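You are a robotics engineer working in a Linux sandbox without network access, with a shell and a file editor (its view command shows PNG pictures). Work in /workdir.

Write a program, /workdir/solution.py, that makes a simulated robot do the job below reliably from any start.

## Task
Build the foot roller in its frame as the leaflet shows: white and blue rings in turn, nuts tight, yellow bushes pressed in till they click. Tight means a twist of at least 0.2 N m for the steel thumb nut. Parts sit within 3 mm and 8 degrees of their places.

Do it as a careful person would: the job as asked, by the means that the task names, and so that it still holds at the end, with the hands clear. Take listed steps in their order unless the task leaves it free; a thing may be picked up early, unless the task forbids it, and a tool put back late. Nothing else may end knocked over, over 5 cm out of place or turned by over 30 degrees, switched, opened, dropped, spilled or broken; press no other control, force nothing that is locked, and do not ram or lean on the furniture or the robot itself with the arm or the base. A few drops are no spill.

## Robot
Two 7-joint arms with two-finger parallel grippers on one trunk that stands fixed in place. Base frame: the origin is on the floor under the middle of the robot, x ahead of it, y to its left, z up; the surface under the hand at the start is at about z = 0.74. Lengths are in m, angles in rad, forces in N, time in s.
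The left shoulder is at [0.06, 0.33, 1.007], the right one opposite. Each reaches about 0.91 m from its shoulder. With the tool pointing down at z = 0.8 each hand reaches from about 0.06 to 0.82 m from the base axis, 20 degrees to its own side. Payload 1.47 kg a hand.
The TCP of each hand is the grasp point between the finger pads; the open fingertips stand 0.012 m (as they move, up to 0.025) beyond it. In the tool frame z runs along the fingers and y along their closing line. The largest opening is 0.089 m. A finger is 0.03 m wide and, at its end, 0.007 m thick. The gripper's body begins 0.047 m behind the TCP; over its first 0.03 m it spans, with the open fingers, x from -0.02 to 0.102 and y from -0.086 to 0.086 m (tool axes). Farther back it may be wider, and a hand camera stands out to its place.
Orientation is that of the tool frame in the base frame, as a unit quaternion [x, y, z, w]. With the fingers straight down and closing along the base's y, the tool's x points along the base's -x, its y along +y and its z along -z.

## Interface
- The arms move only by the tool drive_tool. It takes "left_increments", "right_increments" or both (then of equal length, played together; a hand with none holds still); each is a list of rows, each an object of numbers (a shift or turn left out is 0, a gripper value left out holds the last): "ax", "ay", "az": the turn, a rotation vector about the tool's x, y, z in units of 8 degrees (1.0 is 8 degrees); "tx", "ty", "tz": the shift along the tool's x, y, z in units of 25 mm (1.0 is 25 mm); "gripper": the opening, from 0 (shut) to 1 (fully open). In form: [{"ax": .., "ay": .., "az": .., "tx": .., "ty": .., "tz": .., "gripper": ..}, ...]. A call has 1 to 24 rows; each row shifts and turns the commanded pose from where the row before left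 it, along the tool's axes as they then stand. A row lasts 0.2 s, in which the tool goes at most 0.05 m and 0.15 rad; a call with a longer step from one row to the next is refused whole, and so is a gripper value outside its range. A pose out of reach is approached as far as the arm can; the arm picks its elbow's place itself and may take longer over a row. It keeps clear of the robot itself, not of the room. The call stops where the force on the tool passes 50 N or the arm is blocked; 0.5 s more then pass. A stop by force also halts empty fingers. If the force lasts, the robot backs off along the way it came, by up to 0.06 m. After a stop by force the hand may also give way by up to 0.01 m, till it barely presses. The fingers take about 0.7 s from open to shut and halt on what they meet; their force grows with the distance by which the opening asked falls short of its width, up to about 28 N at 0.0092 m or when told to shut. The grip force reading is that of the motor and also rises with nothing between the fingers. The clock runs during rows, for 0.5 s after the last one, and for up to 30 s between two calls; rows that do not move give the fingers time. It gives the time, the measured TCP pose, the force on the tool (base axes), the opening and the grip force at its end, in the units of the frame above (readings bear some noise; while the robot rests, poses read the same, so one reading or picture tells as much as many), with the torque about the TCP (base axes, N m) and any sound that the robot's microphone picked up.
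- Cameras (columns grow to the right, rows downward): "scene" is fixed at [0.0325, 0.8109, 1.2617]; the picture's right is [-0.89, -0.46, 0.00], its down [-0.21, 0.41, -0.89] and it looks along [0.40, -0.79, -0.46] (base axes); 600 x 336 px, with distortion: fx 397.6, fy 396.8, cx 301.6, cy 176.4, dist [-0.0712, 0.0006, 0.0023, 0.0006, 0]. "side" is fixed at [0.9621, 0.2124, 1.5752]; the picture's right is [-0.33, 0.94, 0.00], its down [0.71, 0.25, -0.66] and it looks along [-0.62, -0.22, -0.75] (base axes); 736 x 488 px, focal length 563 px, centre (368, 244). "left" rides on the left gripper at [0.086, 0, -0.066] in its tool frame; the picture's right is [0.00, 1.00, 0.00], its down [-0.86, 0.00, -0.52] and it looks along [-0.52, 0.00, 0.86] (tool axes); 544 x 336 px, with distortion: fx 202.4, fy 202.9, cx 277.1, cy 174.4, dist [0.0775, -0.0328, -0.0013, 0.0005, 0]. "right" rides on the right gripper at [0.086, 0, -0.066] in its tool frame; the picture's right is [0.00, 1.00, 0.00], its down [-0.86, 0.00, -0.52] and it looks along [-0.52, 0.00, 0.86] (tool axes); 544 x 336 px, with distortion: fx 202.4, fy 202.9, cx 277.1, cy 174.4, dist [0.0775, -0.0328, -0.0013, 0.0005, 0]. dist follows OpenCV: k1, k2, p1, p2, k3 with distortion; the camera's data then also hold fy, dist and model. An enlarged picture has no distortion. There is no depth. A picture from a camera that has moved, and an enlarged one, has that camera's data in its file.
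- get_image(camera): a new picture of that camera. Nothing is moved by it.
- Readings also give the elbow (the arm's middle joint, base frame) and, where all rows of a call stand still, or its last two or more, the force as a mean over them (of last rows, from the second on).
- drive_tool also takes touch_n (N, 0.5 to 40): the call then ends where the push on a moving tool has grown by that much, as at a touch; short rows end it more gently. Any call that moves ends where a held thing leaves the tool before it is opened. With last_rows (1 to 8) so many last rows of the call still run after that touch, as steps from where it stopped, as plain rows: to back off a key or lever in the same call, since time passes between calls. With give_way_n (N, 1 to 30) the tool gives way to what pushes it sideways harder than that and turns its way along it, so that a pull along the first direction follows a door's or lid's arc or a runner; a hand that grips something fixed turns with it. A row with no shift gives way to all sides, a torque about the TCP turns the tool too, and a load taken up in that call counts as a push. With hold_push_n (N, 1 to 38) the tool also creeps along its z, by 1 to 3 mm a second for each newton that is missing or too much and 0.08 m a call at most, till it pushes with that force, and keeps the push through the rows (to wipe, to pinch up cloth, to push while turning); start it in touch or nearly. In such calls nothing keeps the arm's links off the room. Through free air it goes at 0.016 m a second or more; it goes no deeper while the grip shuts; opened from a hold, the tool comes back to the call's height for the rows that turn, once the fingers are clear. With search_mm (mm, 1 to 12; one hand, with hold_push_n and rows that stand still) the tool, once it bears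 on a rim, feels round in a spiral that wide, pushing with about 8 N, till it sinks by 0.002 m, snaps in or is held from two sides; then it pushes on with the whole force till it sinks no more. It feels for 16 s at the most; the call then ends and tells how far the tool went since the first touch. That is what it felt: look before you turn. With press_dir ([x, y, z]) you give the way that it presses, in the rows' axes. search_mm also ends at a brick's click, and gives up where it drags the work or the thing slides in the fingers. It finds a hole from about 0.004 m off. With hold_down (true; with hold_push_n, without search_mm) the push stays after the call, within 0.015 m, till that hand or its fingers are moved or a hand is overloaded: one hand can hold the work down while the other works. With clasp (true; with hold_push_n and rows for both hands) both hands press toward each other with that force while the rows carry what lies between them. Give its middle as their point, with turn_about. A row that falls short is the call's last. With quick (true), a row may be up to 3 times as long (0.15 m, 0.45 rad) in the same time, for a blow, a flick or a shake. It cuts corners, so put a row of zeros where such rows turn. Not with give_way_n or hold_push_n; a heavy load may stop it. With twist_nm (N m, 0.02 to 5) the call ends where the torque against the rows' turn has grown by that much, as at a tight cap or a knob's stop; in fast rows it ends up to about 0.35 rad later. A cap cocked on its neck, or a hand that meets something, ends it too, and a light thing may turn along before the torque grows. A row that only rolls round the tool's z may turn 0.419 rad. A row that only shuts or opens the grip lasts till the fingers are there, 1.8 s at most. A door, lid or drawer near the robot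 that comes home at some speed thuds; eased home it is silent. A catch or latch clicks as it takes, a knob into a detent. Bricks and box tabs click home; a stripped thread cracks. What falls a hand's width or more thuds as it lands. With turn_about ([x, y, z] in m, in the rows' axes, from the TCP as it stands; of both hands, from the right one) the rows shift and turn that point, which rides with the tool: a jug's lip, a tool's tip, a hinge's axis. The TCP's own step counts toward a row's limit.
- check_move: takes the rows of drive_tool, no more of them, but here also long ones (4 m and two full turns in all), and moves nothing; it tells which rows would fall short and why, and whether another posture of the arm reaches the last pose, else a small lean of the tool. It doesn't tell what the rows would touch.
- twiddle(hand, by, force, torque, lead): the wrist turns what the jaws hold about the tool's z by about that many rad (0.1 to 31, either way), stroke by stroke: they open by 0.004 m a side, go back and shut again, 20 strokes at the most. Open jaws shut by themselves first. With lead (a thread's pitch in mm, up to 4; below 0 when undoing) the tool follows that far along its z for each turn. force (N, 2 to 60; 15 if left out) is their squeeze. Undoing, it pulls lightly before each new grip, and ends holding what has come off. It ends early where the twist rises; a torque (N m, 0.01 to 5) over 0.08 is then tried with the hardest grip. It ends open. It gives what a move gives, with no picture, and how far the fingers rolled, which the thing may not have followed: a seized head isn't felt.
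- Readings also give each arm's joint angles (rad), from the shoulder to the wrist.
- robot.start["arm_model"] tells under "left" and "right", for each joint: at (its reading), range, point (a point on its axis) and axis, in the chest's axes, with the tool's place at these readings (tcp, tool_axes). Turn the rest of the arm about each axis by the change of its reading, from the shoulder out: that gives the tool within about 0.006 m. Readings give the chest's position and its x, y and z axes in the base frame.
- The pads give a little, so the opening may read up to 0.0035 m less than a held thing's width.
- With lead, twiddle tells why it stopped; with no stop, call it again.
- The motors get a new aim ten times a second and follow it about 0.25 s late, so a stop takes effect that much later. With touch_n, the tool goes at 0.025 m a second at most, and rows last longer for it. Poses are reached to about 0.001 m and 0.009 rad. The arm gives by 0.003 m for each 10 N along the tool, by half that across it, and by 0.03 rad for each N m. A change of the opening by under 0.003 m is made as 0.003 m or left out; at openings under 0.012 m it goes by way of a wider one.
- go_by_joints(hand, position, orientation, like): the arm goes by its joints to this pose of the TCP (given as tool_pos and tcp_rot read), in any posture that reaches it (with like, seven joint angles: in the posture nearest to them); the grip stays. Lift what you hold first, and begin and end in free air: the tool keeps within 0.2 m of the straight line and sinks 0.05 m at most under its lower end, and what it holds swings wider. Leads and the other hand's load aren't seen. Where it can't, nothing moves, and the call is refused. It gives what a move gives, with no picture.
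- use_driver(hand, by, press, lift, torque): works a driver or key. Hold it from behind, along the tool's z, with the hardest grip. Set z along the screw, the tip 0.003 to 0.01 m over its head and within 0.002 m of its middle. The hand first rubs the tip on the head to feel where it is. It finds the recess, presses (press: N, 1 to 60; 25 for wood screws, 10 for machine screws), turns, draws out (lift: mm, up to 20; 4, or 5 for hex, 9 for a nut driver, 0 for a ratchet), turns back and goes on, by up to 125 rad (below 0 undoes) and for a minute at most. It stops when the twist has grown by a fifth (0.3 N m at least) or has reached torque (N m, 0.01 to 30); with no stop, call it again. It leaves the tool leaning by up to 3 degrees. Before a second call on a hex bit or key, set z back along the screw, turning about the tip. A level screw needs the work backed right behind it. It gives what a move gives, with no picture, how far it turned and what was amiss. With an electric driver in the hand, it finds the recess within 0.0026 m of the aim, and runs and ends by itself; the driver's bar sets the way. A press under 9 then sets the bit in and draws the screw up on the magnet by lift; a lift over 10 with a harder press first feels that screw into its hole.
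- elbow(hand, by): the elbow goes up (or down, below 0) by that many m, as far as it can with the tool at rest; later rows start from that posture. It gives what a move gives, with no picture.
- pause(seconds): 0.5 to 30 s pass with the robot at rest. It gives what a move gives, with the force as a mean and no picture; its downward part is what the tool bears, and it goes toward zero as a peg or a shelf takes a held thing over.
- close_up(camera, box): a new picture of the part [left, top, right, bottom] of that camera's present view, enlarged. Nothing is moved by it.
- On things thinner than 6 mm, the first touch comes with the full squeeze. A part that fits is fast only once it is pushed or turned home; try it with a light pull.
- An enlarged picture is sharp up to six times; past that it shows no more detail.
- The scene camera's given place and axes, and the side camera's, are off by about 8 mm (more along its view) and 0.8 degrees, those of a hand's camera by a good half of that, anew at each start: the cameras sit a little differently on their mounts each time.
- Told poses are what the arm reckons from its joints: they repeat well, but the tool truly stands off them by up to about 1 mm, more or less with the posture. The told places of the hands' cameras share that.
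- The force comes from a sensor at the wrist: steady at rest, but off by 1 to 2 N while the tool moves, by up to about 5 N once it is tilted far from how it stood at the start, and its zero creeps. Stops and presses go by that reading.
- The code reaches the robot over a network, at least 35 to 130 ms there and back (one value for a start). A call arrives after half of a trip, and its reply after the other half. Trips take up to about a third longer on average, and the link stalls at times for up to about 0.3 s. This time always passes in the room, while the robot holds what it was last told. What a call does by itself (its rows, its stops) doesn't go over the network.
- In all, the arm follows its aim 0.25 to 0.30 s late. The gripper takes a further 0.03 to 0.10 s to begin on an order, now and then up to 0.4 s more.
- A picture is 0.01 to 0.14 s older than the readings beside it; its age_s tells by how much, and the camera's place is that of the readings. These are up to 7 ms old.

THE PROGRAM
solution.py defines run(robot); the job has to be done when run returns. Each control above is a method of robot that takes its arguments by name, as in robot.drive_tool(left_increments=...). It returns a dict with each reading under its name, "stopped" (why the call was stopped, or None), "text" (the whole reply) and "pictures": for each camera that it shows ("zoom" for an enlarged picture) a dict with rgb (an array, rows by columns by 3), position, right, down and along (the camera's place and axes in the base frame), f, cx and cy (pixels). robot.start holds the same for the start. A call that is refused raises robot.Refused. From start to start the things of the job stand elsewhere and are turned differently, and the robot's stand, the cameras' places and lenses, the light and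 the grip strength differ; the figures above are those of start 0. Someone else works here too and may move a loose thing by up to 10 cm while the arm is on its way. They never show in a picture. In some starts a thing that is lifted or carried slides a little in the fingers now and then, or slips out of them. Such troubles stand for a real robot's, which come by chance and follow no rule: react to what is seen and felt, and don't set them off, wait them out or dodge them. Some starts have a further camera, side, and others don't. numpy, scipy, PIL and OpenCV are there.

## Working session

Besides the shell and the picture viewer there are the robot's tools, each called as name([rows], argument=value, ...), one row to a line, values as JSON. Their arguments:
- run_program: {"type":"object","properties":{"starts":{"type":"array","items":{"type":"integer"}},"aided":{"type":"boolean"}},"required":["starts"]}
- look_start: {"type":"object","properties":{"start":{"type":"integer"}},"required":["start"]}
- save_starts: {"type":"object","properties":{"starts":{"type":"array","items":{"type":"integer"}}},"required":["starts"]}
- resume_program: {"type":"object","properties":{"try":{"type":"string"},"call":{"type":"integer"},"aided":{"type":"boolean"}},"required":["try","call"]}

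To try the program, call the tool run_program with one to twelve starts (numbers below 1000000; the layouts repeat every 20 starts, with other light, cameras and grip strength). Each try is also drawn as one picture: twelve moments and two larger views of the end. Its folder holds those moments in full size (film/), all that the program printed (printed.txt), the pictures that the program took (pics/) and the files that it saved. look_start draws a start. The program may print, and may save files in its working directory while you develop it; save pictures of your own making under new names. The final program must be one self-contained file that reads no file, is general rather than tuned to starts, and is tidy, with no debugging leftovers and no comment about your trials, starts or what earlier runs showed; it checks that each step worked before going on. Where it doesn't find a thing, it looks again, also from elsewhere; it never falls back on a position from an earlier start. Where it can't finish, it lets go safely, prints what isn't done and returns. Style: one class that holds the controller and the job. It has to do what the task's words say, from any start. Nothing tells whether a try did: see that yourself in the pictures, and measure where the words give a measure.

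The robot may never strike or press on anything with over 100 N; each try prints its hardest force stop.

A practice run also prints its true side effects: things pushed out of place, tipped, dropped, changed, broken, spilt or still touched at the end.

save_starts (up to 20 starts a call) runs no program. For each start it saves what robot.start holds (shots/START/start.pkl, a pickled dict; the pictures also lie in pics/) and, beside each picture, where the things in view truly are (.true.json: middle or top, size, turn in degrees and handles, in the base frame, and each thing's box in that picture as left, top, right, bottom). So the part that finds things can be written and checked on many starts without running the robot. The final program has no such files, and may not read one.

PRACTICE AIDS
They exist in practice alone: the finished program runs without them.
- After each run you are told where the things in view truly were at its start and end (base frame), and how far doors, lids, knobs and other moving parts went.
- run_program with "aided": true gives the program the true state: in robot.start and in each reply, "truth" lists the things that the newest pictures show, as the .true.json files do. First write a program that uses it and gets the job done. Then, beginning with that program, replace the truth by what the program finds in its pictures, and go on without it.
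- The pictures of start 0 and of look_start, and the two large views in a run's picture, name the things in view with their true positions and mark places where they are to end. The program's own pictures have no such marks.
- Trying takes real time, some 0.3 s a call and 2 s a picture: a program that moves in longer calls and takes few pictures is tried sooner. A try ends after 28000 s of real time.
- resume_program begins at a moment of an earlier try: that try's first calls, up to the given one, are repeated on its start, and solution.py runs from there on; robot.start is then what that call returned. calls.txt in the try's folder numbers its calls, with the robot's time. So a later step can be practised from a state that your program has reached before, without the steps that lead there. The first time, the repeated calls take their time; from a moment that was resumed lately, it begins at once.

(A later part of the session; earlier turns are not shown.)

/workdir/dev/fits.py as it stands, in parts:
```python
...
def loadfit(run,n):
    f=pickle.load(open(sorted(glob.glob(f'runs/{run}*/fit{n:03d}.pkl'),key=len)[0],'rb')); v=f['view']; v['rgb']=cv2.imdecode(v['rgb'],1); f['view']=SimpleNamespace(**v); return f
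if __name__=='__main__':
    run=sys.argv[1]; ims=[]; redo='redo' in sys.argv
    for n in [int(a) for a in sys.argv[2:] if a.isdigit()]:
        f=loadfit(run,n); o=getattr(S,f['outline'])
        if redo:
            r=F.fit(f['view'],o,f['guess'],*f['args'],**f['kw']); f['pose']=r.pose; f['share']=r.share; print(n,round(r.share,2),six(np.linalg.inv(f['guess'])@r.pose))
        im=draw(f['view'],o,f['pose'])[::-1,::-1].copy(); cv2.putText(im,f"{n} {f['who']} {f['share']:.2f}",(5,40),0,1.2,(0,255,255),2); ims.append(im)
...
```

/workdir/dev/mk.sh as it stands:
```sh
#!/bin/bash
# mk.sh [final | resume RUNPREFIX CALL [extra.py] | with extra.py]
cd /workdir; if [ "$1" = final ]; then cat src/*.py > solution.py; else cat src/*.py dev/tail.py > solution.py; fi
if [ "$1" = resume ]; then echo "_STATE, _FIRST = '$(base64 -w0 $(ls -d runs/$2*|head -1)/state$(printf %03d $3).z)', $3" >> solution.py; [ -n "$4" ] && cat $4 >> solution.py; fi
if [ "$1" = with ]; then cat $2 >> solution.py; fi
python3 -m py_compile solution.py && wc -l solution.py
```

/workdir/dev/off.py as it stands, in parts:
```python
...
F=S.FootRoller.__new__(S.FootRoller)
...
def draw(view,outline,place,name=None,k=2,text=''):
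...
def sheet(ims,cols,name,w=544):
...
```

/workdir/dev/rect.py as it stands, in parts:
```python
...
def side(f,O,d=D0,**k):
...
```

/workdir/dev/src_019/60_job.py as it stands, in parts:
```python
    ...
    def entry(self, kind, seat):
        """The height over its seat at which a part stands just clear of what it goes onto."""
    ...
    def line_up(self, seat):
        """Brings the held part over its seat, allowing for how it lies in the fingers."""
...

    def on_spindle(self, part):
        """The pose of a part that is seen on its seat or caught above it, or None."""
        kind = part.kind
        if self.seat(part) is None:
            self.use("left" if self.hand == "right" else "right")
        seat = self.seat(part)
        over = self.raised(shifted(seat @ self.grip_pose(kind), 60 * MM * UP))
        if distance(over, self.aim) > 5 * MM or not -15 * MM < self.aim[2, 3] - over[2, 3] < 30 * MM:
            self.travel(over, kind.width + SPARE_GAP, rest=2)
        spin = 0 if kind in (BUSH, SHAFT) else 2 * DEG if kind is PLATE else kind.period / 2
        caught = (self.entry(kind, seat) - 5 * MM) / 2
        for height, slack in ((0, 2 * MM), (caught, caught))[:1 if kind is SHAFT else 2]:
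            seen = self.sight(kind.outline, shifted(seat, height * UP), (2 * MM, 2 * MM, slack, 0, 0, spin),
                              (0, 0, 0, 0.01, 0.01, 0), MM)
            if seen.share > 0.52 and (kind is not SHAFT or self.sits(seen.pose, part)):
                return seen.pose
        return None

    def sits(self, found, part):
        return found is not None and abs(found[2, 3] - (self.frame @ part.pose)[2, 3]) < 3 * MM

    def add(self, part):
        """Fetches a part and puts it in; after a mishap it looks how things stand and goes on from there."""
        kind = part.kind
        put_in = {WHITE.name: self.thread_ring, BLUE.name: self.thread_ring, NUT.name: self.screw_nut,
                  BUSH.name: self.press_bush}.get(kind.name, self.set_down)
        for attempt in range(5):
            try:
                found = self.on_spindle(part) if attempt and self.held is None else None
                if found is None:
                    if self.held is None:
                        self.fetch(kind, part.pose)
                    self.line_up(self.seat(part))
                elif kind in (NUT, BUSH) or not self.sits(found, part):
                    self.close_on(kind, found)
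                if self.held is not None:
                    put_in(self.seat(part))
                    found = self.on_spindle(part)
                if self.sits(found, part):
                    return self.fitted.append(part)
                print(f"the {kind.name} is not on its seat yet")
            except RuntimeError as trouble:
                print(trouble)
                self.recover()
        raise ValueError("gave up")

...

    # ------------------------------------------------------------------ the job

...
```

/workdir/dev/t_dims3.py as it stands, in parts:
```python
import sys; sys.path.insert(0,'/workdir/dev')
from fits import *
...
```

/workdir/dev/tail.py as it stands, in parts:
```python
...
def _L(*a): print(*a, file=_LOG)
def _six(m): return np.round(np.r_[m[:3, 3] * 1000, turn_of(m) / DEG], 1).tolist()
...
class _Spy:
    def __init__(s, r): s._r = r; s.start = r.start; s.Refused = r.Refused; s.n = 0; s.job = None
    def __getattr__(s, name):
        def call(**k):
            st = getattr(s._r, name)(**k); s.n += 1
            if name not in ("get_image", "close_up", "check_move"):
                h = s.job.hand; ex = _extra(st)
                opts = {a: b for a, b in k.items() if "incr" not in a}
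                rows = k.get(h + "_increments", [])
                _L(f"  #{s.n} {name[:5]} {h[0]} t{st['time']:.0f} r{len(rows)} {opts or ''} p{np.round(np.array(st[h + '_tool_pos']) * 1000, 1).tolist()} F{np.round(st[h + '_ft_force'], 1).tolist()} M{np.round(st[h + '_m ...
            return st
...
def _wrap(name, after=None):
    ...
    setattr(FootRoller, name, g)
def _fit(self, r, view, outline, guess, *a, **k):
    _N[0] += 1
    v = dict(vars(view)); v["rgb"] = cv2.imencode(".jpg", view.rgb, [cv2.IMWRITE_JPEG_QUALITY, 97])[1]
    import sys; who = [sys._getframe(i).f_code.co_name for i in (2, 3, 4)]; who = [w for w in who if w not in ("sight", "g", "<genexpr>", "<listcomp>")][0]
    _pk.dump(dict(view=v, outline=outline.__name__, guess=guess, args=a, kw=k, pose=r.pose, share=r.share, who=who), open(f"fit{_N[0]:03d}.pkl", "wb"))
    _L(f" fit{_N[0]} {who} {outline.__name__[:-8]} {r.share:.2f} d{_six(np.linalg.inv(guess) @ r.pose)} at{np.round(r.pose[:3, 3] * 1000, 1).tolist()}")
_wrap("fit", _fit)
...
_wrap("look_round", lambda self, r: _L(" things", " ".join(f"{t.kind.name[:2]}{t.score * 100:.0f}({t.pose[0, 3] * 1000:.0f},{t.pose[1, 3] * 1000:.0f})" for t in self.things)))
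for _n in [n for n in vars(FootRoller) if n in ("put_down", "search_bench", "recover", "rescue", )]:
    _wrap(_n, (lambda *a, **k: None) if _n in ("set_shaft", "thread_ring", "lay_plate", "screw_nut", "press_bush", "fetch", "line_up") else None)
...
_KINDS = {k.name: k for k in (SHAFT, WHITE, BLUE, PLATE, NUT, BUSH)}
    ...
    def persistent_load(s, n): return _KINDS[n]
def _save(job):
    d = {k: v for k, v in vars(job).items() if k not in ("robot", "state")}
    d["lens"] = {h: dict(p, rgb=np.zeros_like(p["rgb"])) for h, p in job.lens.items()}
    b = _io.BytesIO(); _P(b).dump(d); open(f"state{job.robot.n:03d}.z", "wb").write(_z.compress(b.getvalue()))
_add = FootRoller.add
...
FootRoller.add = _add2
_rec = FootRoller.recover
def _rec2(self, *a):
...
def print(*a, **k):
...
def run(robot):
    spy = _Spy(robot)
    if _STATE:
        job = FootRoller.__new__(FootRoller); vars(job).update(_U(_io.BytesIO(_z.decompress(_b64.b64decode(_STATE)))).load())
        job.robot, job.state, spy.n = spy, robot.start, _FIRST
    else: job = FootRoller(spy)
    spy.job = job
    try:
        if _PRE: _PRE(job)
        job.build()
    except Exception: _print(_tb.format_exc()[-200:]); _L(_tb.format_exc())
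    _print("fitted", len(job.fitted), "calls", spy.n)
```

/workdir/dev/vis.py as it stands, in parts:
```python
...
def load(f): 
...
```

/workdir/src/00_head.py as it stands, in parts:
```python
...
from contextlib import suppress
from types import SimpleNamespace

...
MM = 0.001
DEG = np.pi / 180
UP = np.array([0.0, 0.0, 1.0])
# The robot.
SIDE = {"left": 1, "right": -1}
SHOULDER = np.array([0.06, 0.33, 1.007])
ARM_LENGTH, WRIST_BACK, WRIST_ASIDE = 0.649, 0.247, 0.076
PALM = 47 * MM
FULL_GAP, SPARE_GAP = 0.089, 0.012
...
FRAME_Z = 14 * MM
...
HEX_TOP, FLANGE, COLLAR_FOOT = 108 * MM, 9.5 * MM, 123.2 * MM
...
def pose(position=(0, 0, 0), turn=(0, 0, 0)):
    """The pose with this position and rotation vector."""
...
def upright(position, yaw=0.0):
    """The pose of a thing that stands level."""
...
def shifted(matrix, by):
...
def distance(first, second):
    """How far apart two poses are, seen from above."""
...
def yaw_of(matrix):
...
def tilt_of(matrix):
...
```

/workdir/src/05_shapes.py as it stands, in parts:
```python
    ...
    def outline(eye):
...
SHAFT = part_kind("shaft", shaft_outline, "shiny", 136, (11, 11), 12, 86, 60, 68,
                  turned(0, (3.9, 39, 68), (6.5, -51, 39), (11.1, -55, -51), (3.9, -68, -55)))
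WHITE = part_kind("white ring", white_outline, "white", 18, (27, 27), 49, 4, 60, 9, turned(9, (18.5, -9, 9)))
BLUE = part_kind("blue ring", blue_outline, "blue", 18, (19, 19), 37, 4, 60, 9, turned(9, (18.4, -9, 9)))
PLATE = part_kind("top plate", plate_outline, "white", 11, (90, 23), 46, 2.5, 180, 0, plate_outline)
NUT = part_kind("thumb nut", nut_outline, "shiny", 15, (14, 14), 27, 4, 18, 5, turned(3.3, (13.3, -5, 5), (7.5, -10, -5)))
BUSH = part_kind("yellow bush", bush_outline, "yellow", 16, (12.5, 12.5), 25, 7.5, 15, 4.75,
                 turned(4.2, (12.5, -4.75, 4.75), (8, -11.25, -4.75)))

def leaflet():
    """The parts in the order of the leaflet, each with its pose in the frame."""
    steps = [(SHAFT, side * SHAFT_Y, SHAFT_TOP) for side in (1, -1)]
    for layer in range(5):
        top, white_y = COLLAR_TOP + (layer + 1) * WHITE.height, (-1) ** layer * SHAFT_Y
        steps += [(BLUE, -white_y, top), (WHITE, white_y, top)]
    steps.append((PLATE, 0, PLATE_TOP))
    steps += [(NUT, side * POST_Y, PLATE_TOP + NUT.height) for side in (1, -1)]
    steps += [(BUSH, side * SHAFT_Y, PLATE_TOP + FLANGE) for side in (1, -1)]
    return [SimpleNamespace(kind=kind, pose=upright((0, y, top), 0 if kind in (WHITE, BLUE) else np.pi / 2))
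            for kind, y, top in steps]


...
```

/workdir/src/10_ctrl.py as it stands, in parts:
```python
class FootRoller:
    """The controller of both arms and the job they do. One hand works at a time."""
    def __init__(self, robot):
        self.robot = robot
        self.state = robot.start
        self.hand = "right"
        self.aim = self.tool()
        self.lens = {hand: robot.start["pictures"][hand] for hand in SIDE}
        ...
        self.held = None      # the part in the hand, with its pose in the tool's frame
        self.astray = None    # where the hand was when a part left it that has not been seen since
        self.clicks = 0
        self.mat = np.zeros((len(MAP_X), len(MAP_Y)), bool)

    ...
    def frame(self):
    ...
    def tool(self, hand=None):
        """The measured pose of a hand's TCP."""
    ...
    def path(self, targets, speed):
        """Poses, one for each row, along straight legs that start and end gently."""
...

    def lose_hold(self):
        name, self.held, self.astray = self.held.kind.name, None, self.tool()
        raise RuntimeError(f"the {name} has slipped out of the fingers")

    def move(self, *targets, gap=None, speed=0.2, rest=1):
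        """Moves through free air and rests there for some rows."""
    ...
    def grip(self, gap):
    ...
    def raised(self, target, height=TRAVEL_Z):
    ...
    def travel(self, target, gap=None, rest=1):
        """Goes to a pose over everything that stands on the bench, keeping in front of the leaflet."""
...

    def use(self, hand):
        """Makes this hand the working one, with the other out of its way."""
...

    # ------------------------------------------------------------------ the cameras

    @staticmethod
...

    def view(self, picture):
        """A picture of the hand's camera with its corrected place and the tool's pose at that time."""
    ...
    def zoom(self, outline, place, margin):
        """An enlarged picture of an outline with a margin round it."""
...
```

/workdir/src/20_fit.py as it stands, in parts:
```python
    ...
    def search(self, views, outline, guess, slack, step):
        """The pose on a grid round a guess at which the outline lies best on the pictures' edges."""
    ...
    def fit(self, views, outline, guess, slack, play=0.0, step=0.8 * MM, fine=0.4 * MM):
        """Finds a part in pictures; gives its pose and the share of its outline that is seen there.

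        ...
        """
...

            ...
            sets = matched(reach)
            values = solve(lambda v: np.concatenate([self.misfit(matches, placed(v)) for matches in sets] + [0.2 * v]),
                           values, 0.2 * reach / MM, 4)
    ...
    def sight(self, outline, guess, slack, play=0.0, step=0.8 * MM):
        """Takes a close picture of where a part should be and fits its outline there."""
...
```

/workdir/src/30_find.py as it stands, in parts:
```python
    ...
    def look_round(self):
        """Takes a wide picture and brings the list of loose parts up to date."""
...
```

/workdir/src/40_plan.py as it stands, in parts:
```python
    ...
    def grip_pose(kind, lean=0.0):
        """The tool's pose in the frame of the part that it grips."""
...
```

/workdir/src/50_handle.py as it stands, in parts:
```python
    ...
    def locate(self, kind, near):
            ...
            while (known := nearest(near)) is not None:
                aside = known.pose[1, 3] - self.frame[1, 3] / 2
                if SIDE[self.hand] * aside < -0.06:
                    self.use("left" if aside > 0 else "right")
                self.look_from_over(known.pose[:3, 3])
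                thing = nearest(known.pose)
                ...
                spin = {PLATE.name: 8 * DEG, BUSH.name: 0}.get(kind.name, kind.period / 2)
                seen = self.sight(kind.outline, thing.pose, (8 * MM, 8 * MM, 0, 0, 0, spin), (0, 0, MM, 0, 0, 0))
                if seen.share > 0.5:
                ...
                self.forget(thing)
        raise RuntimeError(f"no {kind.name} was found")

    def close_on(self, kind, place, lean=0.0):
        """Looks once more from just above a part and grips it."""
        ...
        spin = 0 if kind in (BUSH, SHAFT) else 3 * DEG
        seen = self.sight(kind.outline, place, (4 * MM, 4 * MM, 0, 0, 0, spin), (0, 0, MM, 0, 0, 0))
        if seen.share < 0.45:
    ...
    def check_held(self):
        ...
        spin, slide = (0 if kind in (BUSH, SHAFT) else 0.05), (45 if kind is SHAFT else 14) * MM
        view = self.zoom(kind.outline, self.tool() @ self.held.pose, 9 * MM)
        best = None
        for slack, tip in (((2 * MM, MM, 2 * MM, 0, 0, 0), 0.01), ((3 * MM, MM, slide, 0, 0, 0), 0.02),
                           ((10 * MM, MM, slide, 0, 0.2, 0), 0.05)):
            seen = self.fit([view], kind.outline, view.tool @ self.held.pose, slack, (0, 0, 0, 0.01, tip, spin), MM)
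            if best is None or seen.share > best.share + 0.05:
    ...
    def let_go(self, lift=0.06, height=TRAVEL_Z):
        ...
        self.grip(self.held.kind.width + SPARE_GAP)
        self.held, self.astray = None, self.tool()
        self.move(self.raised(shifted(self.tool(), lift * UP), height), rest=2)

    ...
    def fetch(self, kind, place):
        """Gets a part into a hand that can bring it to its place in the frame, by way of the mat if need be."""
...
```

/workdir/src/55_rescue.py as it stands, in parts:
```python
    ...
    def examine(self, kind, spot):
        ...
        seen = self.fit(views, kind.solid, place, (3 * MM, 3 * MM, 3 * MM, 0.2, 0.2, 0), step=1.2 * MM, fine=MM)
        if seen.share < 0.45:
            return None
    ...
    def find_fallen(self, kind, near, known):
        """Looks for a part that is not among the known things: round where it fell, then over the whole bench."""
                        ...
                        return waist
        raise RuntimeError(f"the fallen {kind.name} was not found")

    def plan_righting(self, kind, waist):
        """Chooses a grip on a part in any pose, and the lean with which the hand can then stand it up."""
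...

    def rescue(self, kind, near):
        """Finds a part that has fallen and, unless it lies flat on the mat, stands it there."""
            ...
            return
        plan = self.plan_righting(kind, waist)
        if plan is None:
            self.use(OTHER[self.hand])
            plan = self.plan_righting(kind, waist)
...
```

```bash
cd /workdir && python3 - <<'E'
import sys; sys.path.insert(0,'/workdir/dev'); from ed import *
sub('00_head.py','from types import','from itertools import product\nfrom types import')
sub('00_head.py','SIDE = {"left": 1, "right": -1}\n','SIDE = {"left": 1, "right": -1}\nOTHER = {"left": "right", "right": "left"}\n')
sub('10_ctrl.py','''        name, self.held, self.astray = self.held.kind.name, None, self.tool()
''','''        name = self.held.kind.name
        self.note_release()
''')
sub('10_ctrl.py','''    def lose_hold(self):''','''    def note_release(self):
        self.held, self.astray = None, SimpleNamespace(pose=self.tool(), others=list(self.things))

    def lose_hold(self):''')
sub('10_ctrl.py','# where the hand was when a part left it that has not been seen since','# where a part left the hand, till it is seen again, and the other things at that time')
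sub('50_handle.py','''        self.held, self.astray = None, self.tool()
''','''        self.note_release()
''')
sub('10_ctrl.py','''    # ------------------------------------------------------------------ the cameras
''','''    def use_near(self, point):
        """Changes hands if a point lies well over on the other hand's side."""
        if SIDE[self.hand] * (point[1] - self.frame[1, 3] / 2) < -0.06:
            self.use(OTHER[self.hand])

    # ------------------------------------------------------------------ the cameras
''')
sub('50_handle.py','''                aside = known.pose[1, 3] - self.frame[1, 3] / 2
                if SIDE[self.hand] * aside < -0.06:
                    self.use("left" if aside > 0 else "right")
''','''                self.use_near(known.pose[:3, 3])
''')
sub('50_handle.py','''        raise RuntimeError(f"no {kind.name} was found")

    def close_on''','''        self.astray = SimpleNamespace(pose=near, others=[thing for thing in self.things if thing.kind is not kind])
        raise RuntimeError(f"no {kind.name} lies flat on the bench")

    def close_on''')
cut('55_rescue.py','    def rescue(self','        plan = self.plan_righting(kind, waist)\n        if plan is None:\n            self.use','''    def rescue(self, kind):
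        """Finds the part that has gone astray and sees to it that it lies flat on the mat."""
        for _ in range(5):
            waist = self.find_fallen(kind, self.astray.pose, self.astray.others)
            self.things = [thing for thing in self.things if distance(thing.pose, waist) > kind.half[1]]
            top = waist @ pose(kind.waist * UP)
            if tilt_of(top) < 8 * DEG and top[2, 3] < self.frame[2, 3] - FRAME_Z + kind.height + 3 * MM:
                self.things.append(SimpleNamespace(kind=kind, pose=upright(top[:3, 3]), score=2.0))
                self.astray = None
                return
            self.stand_up(kind, waist)
        raise RuntimeError(f"the {kind.name} does not stay upright")

    def stand_up(self, kind, waist):
        """Takes a fallen part and puts it on the mat as nearly upright as one grip allows."""
''')
sub('55_rescue.py','''        raise RuntimeError(f"the fallen {kind.name} was not found")''','''        self.astray = None
        raise RuntimeError(f"the fallen {kind.name} was not found")''')
cut('60_job.py','    def on_spindle(self','    def sits(self','''    def on_spindle(self, part):
        """The pose of a part that is seen on its seat or caught above it, or None."""
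        kind = part.kind
        if self.seat(part) is None:
            self.use(OTHER[self.hand])
        seat = self.seat(part)
        over = self.raised(shifted(seat @ self.grip_pose(kind), 60 * MM * UP))
        if distance(over, self.aim) > 5 * MM or not -15 * MM < self.aim[2, 3] - over[2, 3] < 30 * MM:
            self.travel(over, kind.width + SPARE_GAP, rest=2)
        if kind is SHAFT:
            seen = self.sight(standing_shaft_outline, shifted(seat, -COLLAR_FOOT * UP), (MM, MM, 0, 0.04, 0.04, 0))
            return seat if seen.share > 0.6 else None
        spin = 0 if kind is BUSH else 2 * DEG if kind is PLATE else kind.period / 2
        caught = (self.entry(kind, seat) - 5 * MM) / 2
        for height, slack in ((0, 2 * MM), (caught, caught)):
            seen = self.sight(kind.outline, shifted(seat, height * UP), (2 * MM, 2 * MM, slack, 0, 0, spin),
                              (0, 0, 0, 0.01, 0.01, 0), MM)
            if seen.share > (0.38 if kind in RINGS else 0.5):
                return seen.pose
        return None

''')
cut('60_job.py','        for attempt in range(5):','    # ------------------------------------------------------------------ the job','''        for attempt in range(7):
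            try:
                if attempt:
                    self.back_off()
                found = self.on_spindle(part) if self.astray else None
                if found is None:
                    if self.astray:
                        self.rescue(kind)
                    if self.held is None:
                        self.fetch(kind, part.pose)
                    self.line_up(self.seat(part))
                elif kind in (NUT, BUSH) or not self.sits(found, part):
                    self.close_on(kind, found)
                if self.held is not None:
                    put_in(self.seat(part))
                    found = self.on_spindle(part)
                if self.sits(found, part):
                    self.astray = None
                    return self.fitted.append(part)
                print(f"the {kind.name} is not on its seat yet")
            except RuntimeError as trouble:
                print(trouble)
        raise ValueError("gave up")

    def back_off(self):
        """Lifts the hand clear after a mishap; an empty one opens and looks round."""
        self.aim = self.tool()
        if self.held:
            self.move(shifted(self.aim, 40 * MM * UP))
        else:
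            self.move(self.raised(self.aim))
            self.travel(self.aim, FULL_GAP)
            self.look_round()

''')
sub('05_shapes.py','''

def leaflet():''','''RINGS = (WHITE, BLUE)


def leaflet():''')
import re
for f in ('05_shapes.py','55_rescue.py'):
    s=open('src/'+f).read(); s=s.replace('in (WHITE, BLUE)','in RINGS'); open('src/'+f,'w').write(s)
# dev tail
s=open('dev/tail.py').read()
s=s.replace('def _fit(self, r, view, outline, guess, *a, **k):\n    _N[0] += 1\n    v = dict(vars(view)); v["rgb"] = cv2.imencode(".jpg", view.rgb, [cv2.IMWRITE_JPEG_QUALITY, 97])[1]\n',
'''def _pack(view):
    v = dict(vars(view)); v["rgb"] = cv2.imencode(".jpg", view.rgb, [cv2.IMWRITE_JPEG_QUALITY, 97])[1]; return v
def _fit(self, r, views, outline, guess, *a, **k):
    _N[0] += 1
    v = _pack(views[0]); oname = outline.__name__ if outline.__name__ != "outline" else [n for n, x in _KINDS.items() if x.solid is outline][0] + "_outline"
''')
s=s.replace('dict(view=v, outline=outline.__name__,','dict(view=v, views=[_pack(x) for x in views[1:]], truth=getattr(self.robot, "truth", None), outline=oname,').replace('{outline.__name__[:-8]}','{oname[:-8].replace(" ", "_")}')
s=s.replace('''at{np.round(r.pose[:3, 3] * 1000, 1).tolist()}")''','''at{np.round(r.pose[:3, 3] * 1000, 1).tolist()}" + (f" tilt{tilt_of(r.pose) / DEG:.0f} {[round(float(m.share), 2) for m in r.sets]} {_near(self, r.pose)}" if len(views) > 1 else ""))
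def _near(job, p):
    t = [x for x in getattr(job.robot, "truth", None) or [] if np.linalg.norm(np.array(x["centre"]) - p[:3, 3]) < 0.03]
    return [(x["name"][:6], x["centre"], x["tilt"]) for x in t]
def _susp(self, r, kind, views, known, near):
    _N[0] += 1
    _pk.dump(dict(views=[_pack(v) for v in views], kind=kind.name, known=[(t.kind.name, t.pose) for t in known], near=near, hand=self.hand, state=_dump(self), truth=getattr(self.robot, "truth", None)), open(f"sus{_N[0]:03d}.pkl", "wb"))
    _L(f" suspects{_N[0]}", [np.round(x * 1000).astype(int).tolist() for x in r[:6]], "near", np.round(near[:2, 3] * 1000).tolist())
_wrap("suspects", _susp)
_wrap("plan_righting", lambda self, r, *a: _L(" righting", self.hand, r and (round(r.cost, 2), _six(r.target)[:3], f"yaw{yaw_of(r.target) / DEG:.0f} lean{np.arcsin(r.target[2, 0]):.2f} put{np.arcsin(r.grip[2, 0]):.2f}")))''')
s=s.replace('st = getattr(s._r, name)(**k); s.n += 1','st = getattr(s._r, name)(**k); s.n += 1\n            if name == "get_image" and st.get("truth"): s.truth = st["truth"]').replace('s.n = 0; s.job = None','s.n = 0; s.job = None; s.truth = None')
s=s.replace('def _save(job):','def _dump(job):').replace('''; open(f"state{job.robot.n:03d}.z", "wb").write(_z.compress(b.getvalue()))''','''; return _z.compress(b.getvalue())
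def _save(job): open(f"state{job.robot.n:03d}.z", "wb").write(_dump(job))''')
s=s.replace('FootRoller.recover','FootRoller.back_off').replace('"recover", "rescue", )','"rescue", "stand_up")')
s=s.replace('job = FootRoller.__new__(FootRoller); ','job = FootRoller.__new__(FootRoller); job.astray = None; ')
open('dev/tail.py','w').write(s)
s=open('dev/fits.py').read()
s=s.replace("f['view']=SimpleNamespace(**v); return f","f['view']=SimpleNamespace(**v)\n    f['views']=[f['view']]+[unpack(x) for x in f.get('views',[])]; return f\ndef unpack(v): return SimpleNamespace(**dict(v,rgb=cv2.imdecode(v['rgb'],1)))\nKINDS={k.name:k for k in (SHAFT,WHITE,BLUE,PLATE,NUT,BUSH)}\ndef outl(f): return getattr(S,f['outline'],None) or KINDS[f['outline'][:-8]].solid").replace("o=getattr(S,f['outline'])","o=outl(f)").replace("F.fit(f['view'],","F.fit(f['views'],")
open('dev/fits.py','w').write(s)
E
dev/mk.sh && python3 - <<'E'
import sys; sys.path.insert(0,'/workdir/dev')
from fits import *
out=[]
for f in sorted(glob.glob('runs/01[79]*/log.txt')):
    for l in open(f):
        if l.startswith(' fit') and 'on_spindle shaft' in l:
            g=loadfit(f.split('/')[1],int(l.split()[0][3:]))
            if g['args'][0][2]>0.003: continue
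            r=F.fit(g['views'],standing_shaft_outline,shifted(g['guess'],-COLLAR_FOOT*UP),(MM,MM,0,.04,.04,0))
            out.append(f"{g['share']:.2f}>{r.share:.2f}")
print(*out)
V=[SimpleNamespace(**v) for v,_ in pickle.load(open('runs/018_start5/views.pkl','rb'))]
views=[V[i] for i in (1,3,7,9)]
for kind,p in ((NUT,(0.366,-0.015,0.755)),(BUSH,(0.385,0.105,0.755))):
    t=time.time(); place=F.search(views,kind.solid,pose(p),(15*MM,15*MM,12*MM,np.pi,np.pi,0),3*MM); t=time.time()-t
    r=F.fit(views,kind.solid,place,(3*MM,3*MM,3*MM,.2,.2,0),step=1.2*MM,fine=MM)
    print(kind.name,round(t,1),place[:3,3],place[:3,2],r.pose[:3,3],r.pose[:3,2],[round(float(m.share),2) for m in r.sets])
E
```

```text
1378 solution.py
0.86>0.83 0.89>0.79 0.95>0.92 0.91>0.84 0.89>0.84 0.95>0.64 0.92>0.64 0.81>0.59 0.95>0.72 0.92>0.78 0.86>0.74 0.70>0.25 0.46>0.39 0.55>0.37 0.62>0.39 0.92>0.80 0.92>0.89 0.87>0.79 0.95>0.84 0.97>0.89 0.92>0.66 0.83>0.80 0.92>0.55 0.92>0.88 0.86>0.80 0.96>0.82 0.81>0.79 0.95>0.84 0.91>0.64 0.82>0.78 0.86>0.74 0.83>0.75 0.93>0.92 0.86>0.79 0.83>0.82 0.88>0.73 0.80>0.75 0.83>0.80 0.97>0.82 0.89>0.86 0.95>0.79 0.93>0.84 0.83>0.59
thumb nut 23.2 [ 0.36  -0.009  0.755] [-0.547  0.82  -0.171] [ 0.359 -0.01   0.753] [-0.596  0.793 -0.128] [0.33, 0.51, 0.33, 0.5]
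yellow bush 15.4 [0.379 0.111 0.749] [ 0.    -0.259  0.966] [0.38  0.109 0.751] [-0.007  0.004  1.   ] [0.79, 0.83, 0.8, 0.83]
```

```bash
cd /workdir && python3 - <<'E'
import sys; sys.path.insert(0,'/workdir/dev'); from ed import *
sub('20_fit.py','for matches in sets] + [0.2 * v]),','for matches in sets] + [v ** 3 / 10 + v / 5]),')
sub('60_job.py','(MM, MM, 0, 0.04, 0.04, 0))\n            return seat if seen.share > 0.6','(MM, MM, MM, 0.04, 0.04, 0))\n            return seat if seen.share > 0.55')
sub('55_rescue.py','if seen.share < 0.45:','if seen.share < 0.38:')
E
cat > dev/x3.py <<'E'
_ODDS = {"shaft": 0, "white ring": 0.3, "blue ring": 0.4, "top plate": 0, "thumb nut": 0.65, "yellow bush": 0.65}
def _PRE(job):
    rng = np.random.default_rng(int(job.robot.start["pictures"]["left"]["rgb"].sum()) % 100000 + len(job.fitted))
    real, count = job.robot._r, {}
    class Dropper:
        start, Refused = real.start, real.Refused
        def __getattr__(s, n): return getattr(real, n)
        def drive_tool(s, **k):
            import sys
            names = [sys._getframe(i).f_code.co_name for i in range(1, 7)]
            rows = k.get(job.hand + "_increments")
            step = len(job.fitted)
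            if job.held and "bring" in names and "travel" in names and len(rows) > 7 and count.get(step, 0) < 2 and rng.random() < _ODDS[job.held.kind.name]:
                count[step] = count.get(step, 0) + 1
                at = int(rng.uniform(0.3, 0.85) * len(rows))
                rows[at]["gripper"] = (job.held.kind.width + 0.014) / FULL_GAP
                k[job.hand + "_increments"] = rows[:at + 4]
                st = dict(real.drive_tool(**k)); st["stopped"] = "injected: the held thing left the tool"
                return st
            return real.drive_tool(**k)
    job.robot._r = Dropper()
E
dev/mk.sh with dev/x3.py && python3 - <<'E'
import sys; sys.path.insert(0,'/workdir/dev')
from fits import *
out=[]; import collections; D=collections.defaultdict(list)
for f in sorted(glob.glob('runs/01[79]*/log.txt')):
    for l in open(f):
        if l.startswith(' fit') and 'calibrate' not in l:
            sh='on_spindle shaft' in l
            if not sh and not ('start2' in f or 'start19' in f or '017_start4' in f): continue
            g=loadfit(f.split('/')[1],int(l.split()[0][3:]))
            if sh:
                if g['args'][0][2]>0.003: continue
                r=F.fit(g['views'],standing_shaft_outline,shifted(g['guess'],-COLLAR_FOOT*UP),(MM,MM,MM,.04,.04,0))
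                out.append(int(100*r.share))
            else:
                r=F.fit(g['views'],outl(g),g['guess'],*g['args'],**g['kw'])
                d=np.linalg.norm(r.pose[:3,3]-g['pose'][:3,3])*1000
                if g['share']>0.4 and (abs(r.share-g['share'])>0.06 or d>0.7): print(f[5:16],l[:75].strip(),'>',round(r.share,2),round(d,1))
print(sorted(out))
E
```

```text
1399 solution.py
019_start19 fit71 locate white 0.75 d[-0.6, -0.0, -3.1, 0.0, 0.0, 22.6] at[641.4, -58. > 0.75 0.7
019_start19 fit73 check_held white 0.84 d[0.7, -0.8, 3.7, 5.0, -0.2, -0.3] at[503.6, - > 0.52 0.4
019_start19 fit102 check_held bush 0.77 d[1.4, -0.2, 0.2, 0.0, 0.1, 0.0] at[505.0, -81 > 0.84 0.1
019_start2/ fit31 on_spindle blue 0.57 d[-0.5, -0.2, -59.2, -0.1, -0.2, 2.0] at[455.5, > 0.45 0.2
019_start2/ fit79 on_spindle nut 0.89 d[-0.4, 0.5, 0.0, 1.1, -0.2, -7.2] at[455.9, 77. > 0.81 0.8
019_start2/ fit86 check_held bush 0.69 d[1.3, -0.2, -0.3, 0.0, 1.6, -0.0] at[454.6, 28 > 0.81 0.2
019_start29 fit69 locate plate 0.62 d[0.8, 0.3, -0.2, 0.0, 0.0, -0.2] at[349.4, 244.6, > 0.79 0.4
019_start29 fit70 close_on plate 0.88 d[-2.2, -0.0, 0.7, 0.0, 0.0, -0.6] at[350.3, 242 > 0.89 0.7
[32, 39, 39, 42, 56, 58, 61, 61, 65, 65, 66, 68, 70, 73, 75, 75, 75, 76, 78, 78, 78, 78, 78, 79, 80, 80, 81, 82, 82, 82, 82, 84, 84, 84, 84, 84, 85, 85, 86, 88, 89, 90, 92]
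```

```bash
cd /workdir && python3 - <<'E'
import sys; sys.path.insert(0,'/workdir/dev')
from fits import *
G=[]
for f in sorted(glob.glob('runs/01[79]*/log.txt')):
    for l in open(f):
        if l.startswith(' fit') and 'on_spindle shaft' in l:
            g=loadfit(f.split('/')[1],int(l.split()[0][3:]))
            if g['args'][0][2]<0.003: G.append(g)
for slack,play,step in (((MM,MM,MM,.04,.04,0),0,.5*MM),((2*MM,2*MM,0,.04,.04,0),(0,0,1.5*MM,0,0,0),.6*MM)):
    R=[F.fit(g['views'],standing_shaft_outline,shifted(g['guess'],-COLLAR_FOOT*UP),slack,play,step) for g in G]
    print(sorted(int(100*r.share) for r in R))
i=np.argsort([r.share for r in R])[3:9]
sheet([draw(G[k]['view'],standing_shaft_outline,R[k].pose,text=f"{R[k].share:.2f}") for k in i],3,'dev/t1.png')
E
```

```text
[38, 39, 40, 42, 73, 73, 75, 75, 76, 76, 76, 77, 78, 78, 78, 79, 80, 80, 80, 80, 81, 82, 82, 82, 82, 82, 82, 84, 84, 84, 84, 84, 84, 85, 86, 86, 88, 89, 90, 90, 92, 92, 92]
[39, 39, 42, 43, 70, 72, 73, 75, 75, 75, 76, 77, 78, 78, 78, 78, 79, 79, 80, 80, 80, 82, 82, 82, 82, 82, 84, 84, 84, 84, 84, 85, 85, 85, 86, 86, 86, 88, 89, 89, 90, 92, 92]
```

```bash
cd /workdir && python3 - <<'E'
import sys; sys.path.insert(0,'/workdir/dev'); from ed import *
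sub('60_job.py','''            seen = self.sight(standing_shaft_outline, shifted(seat, -COLLAR_FOOT * UP), (MM, MM, MM, 0.04, 0.04, 0))
''','''            foot = shifted(seat, -COLLAR_FOOT * UP)
            seen = self.sight(standing_shaft_outline, foot, (MM, MM, MM, 0.04, 0.04, 0), step=0.5 * MM)
''')
sub('50_handle.py','slack, (0, 0, 0, 0.01, tip, spin), MM)','slack, (0, 0, 0, roll, tip, spin), MM)')
sub('50_handle.py','''        view = self.zoom(kind.outline, self.tool() @ self.held.pose, 9 * MM)
''','''        roll = 0.06 if kind is WHITE else 0.01
        view = self.zoom(kind.outline, self.tool() @ self.held.pose, 9 * MM)
''')
sub('50_handle.py','''(8 * MM, 8 * MM, 0, 0, 0, spin), (0, 0, MM, 0, 0, 0))''','''(8 * MM, 8 * MM, 0, 0, 0, spin), (0, 0, 1.5 * MM, 0, 0, 0))''')
sub('50_handle.py','''(4 * MM, 4 * MM, 0, 0, 0, spin), (0, 0, MM, 0, 0, 0))''','''(4 * MM, 4 * MM, 0, 0, 0, spin), (0, 0, 1.5 * MM, 0, 0, 0))''')
E
dev/mk.sh with dev/x3.py
```

```text
1401 solution.py
```

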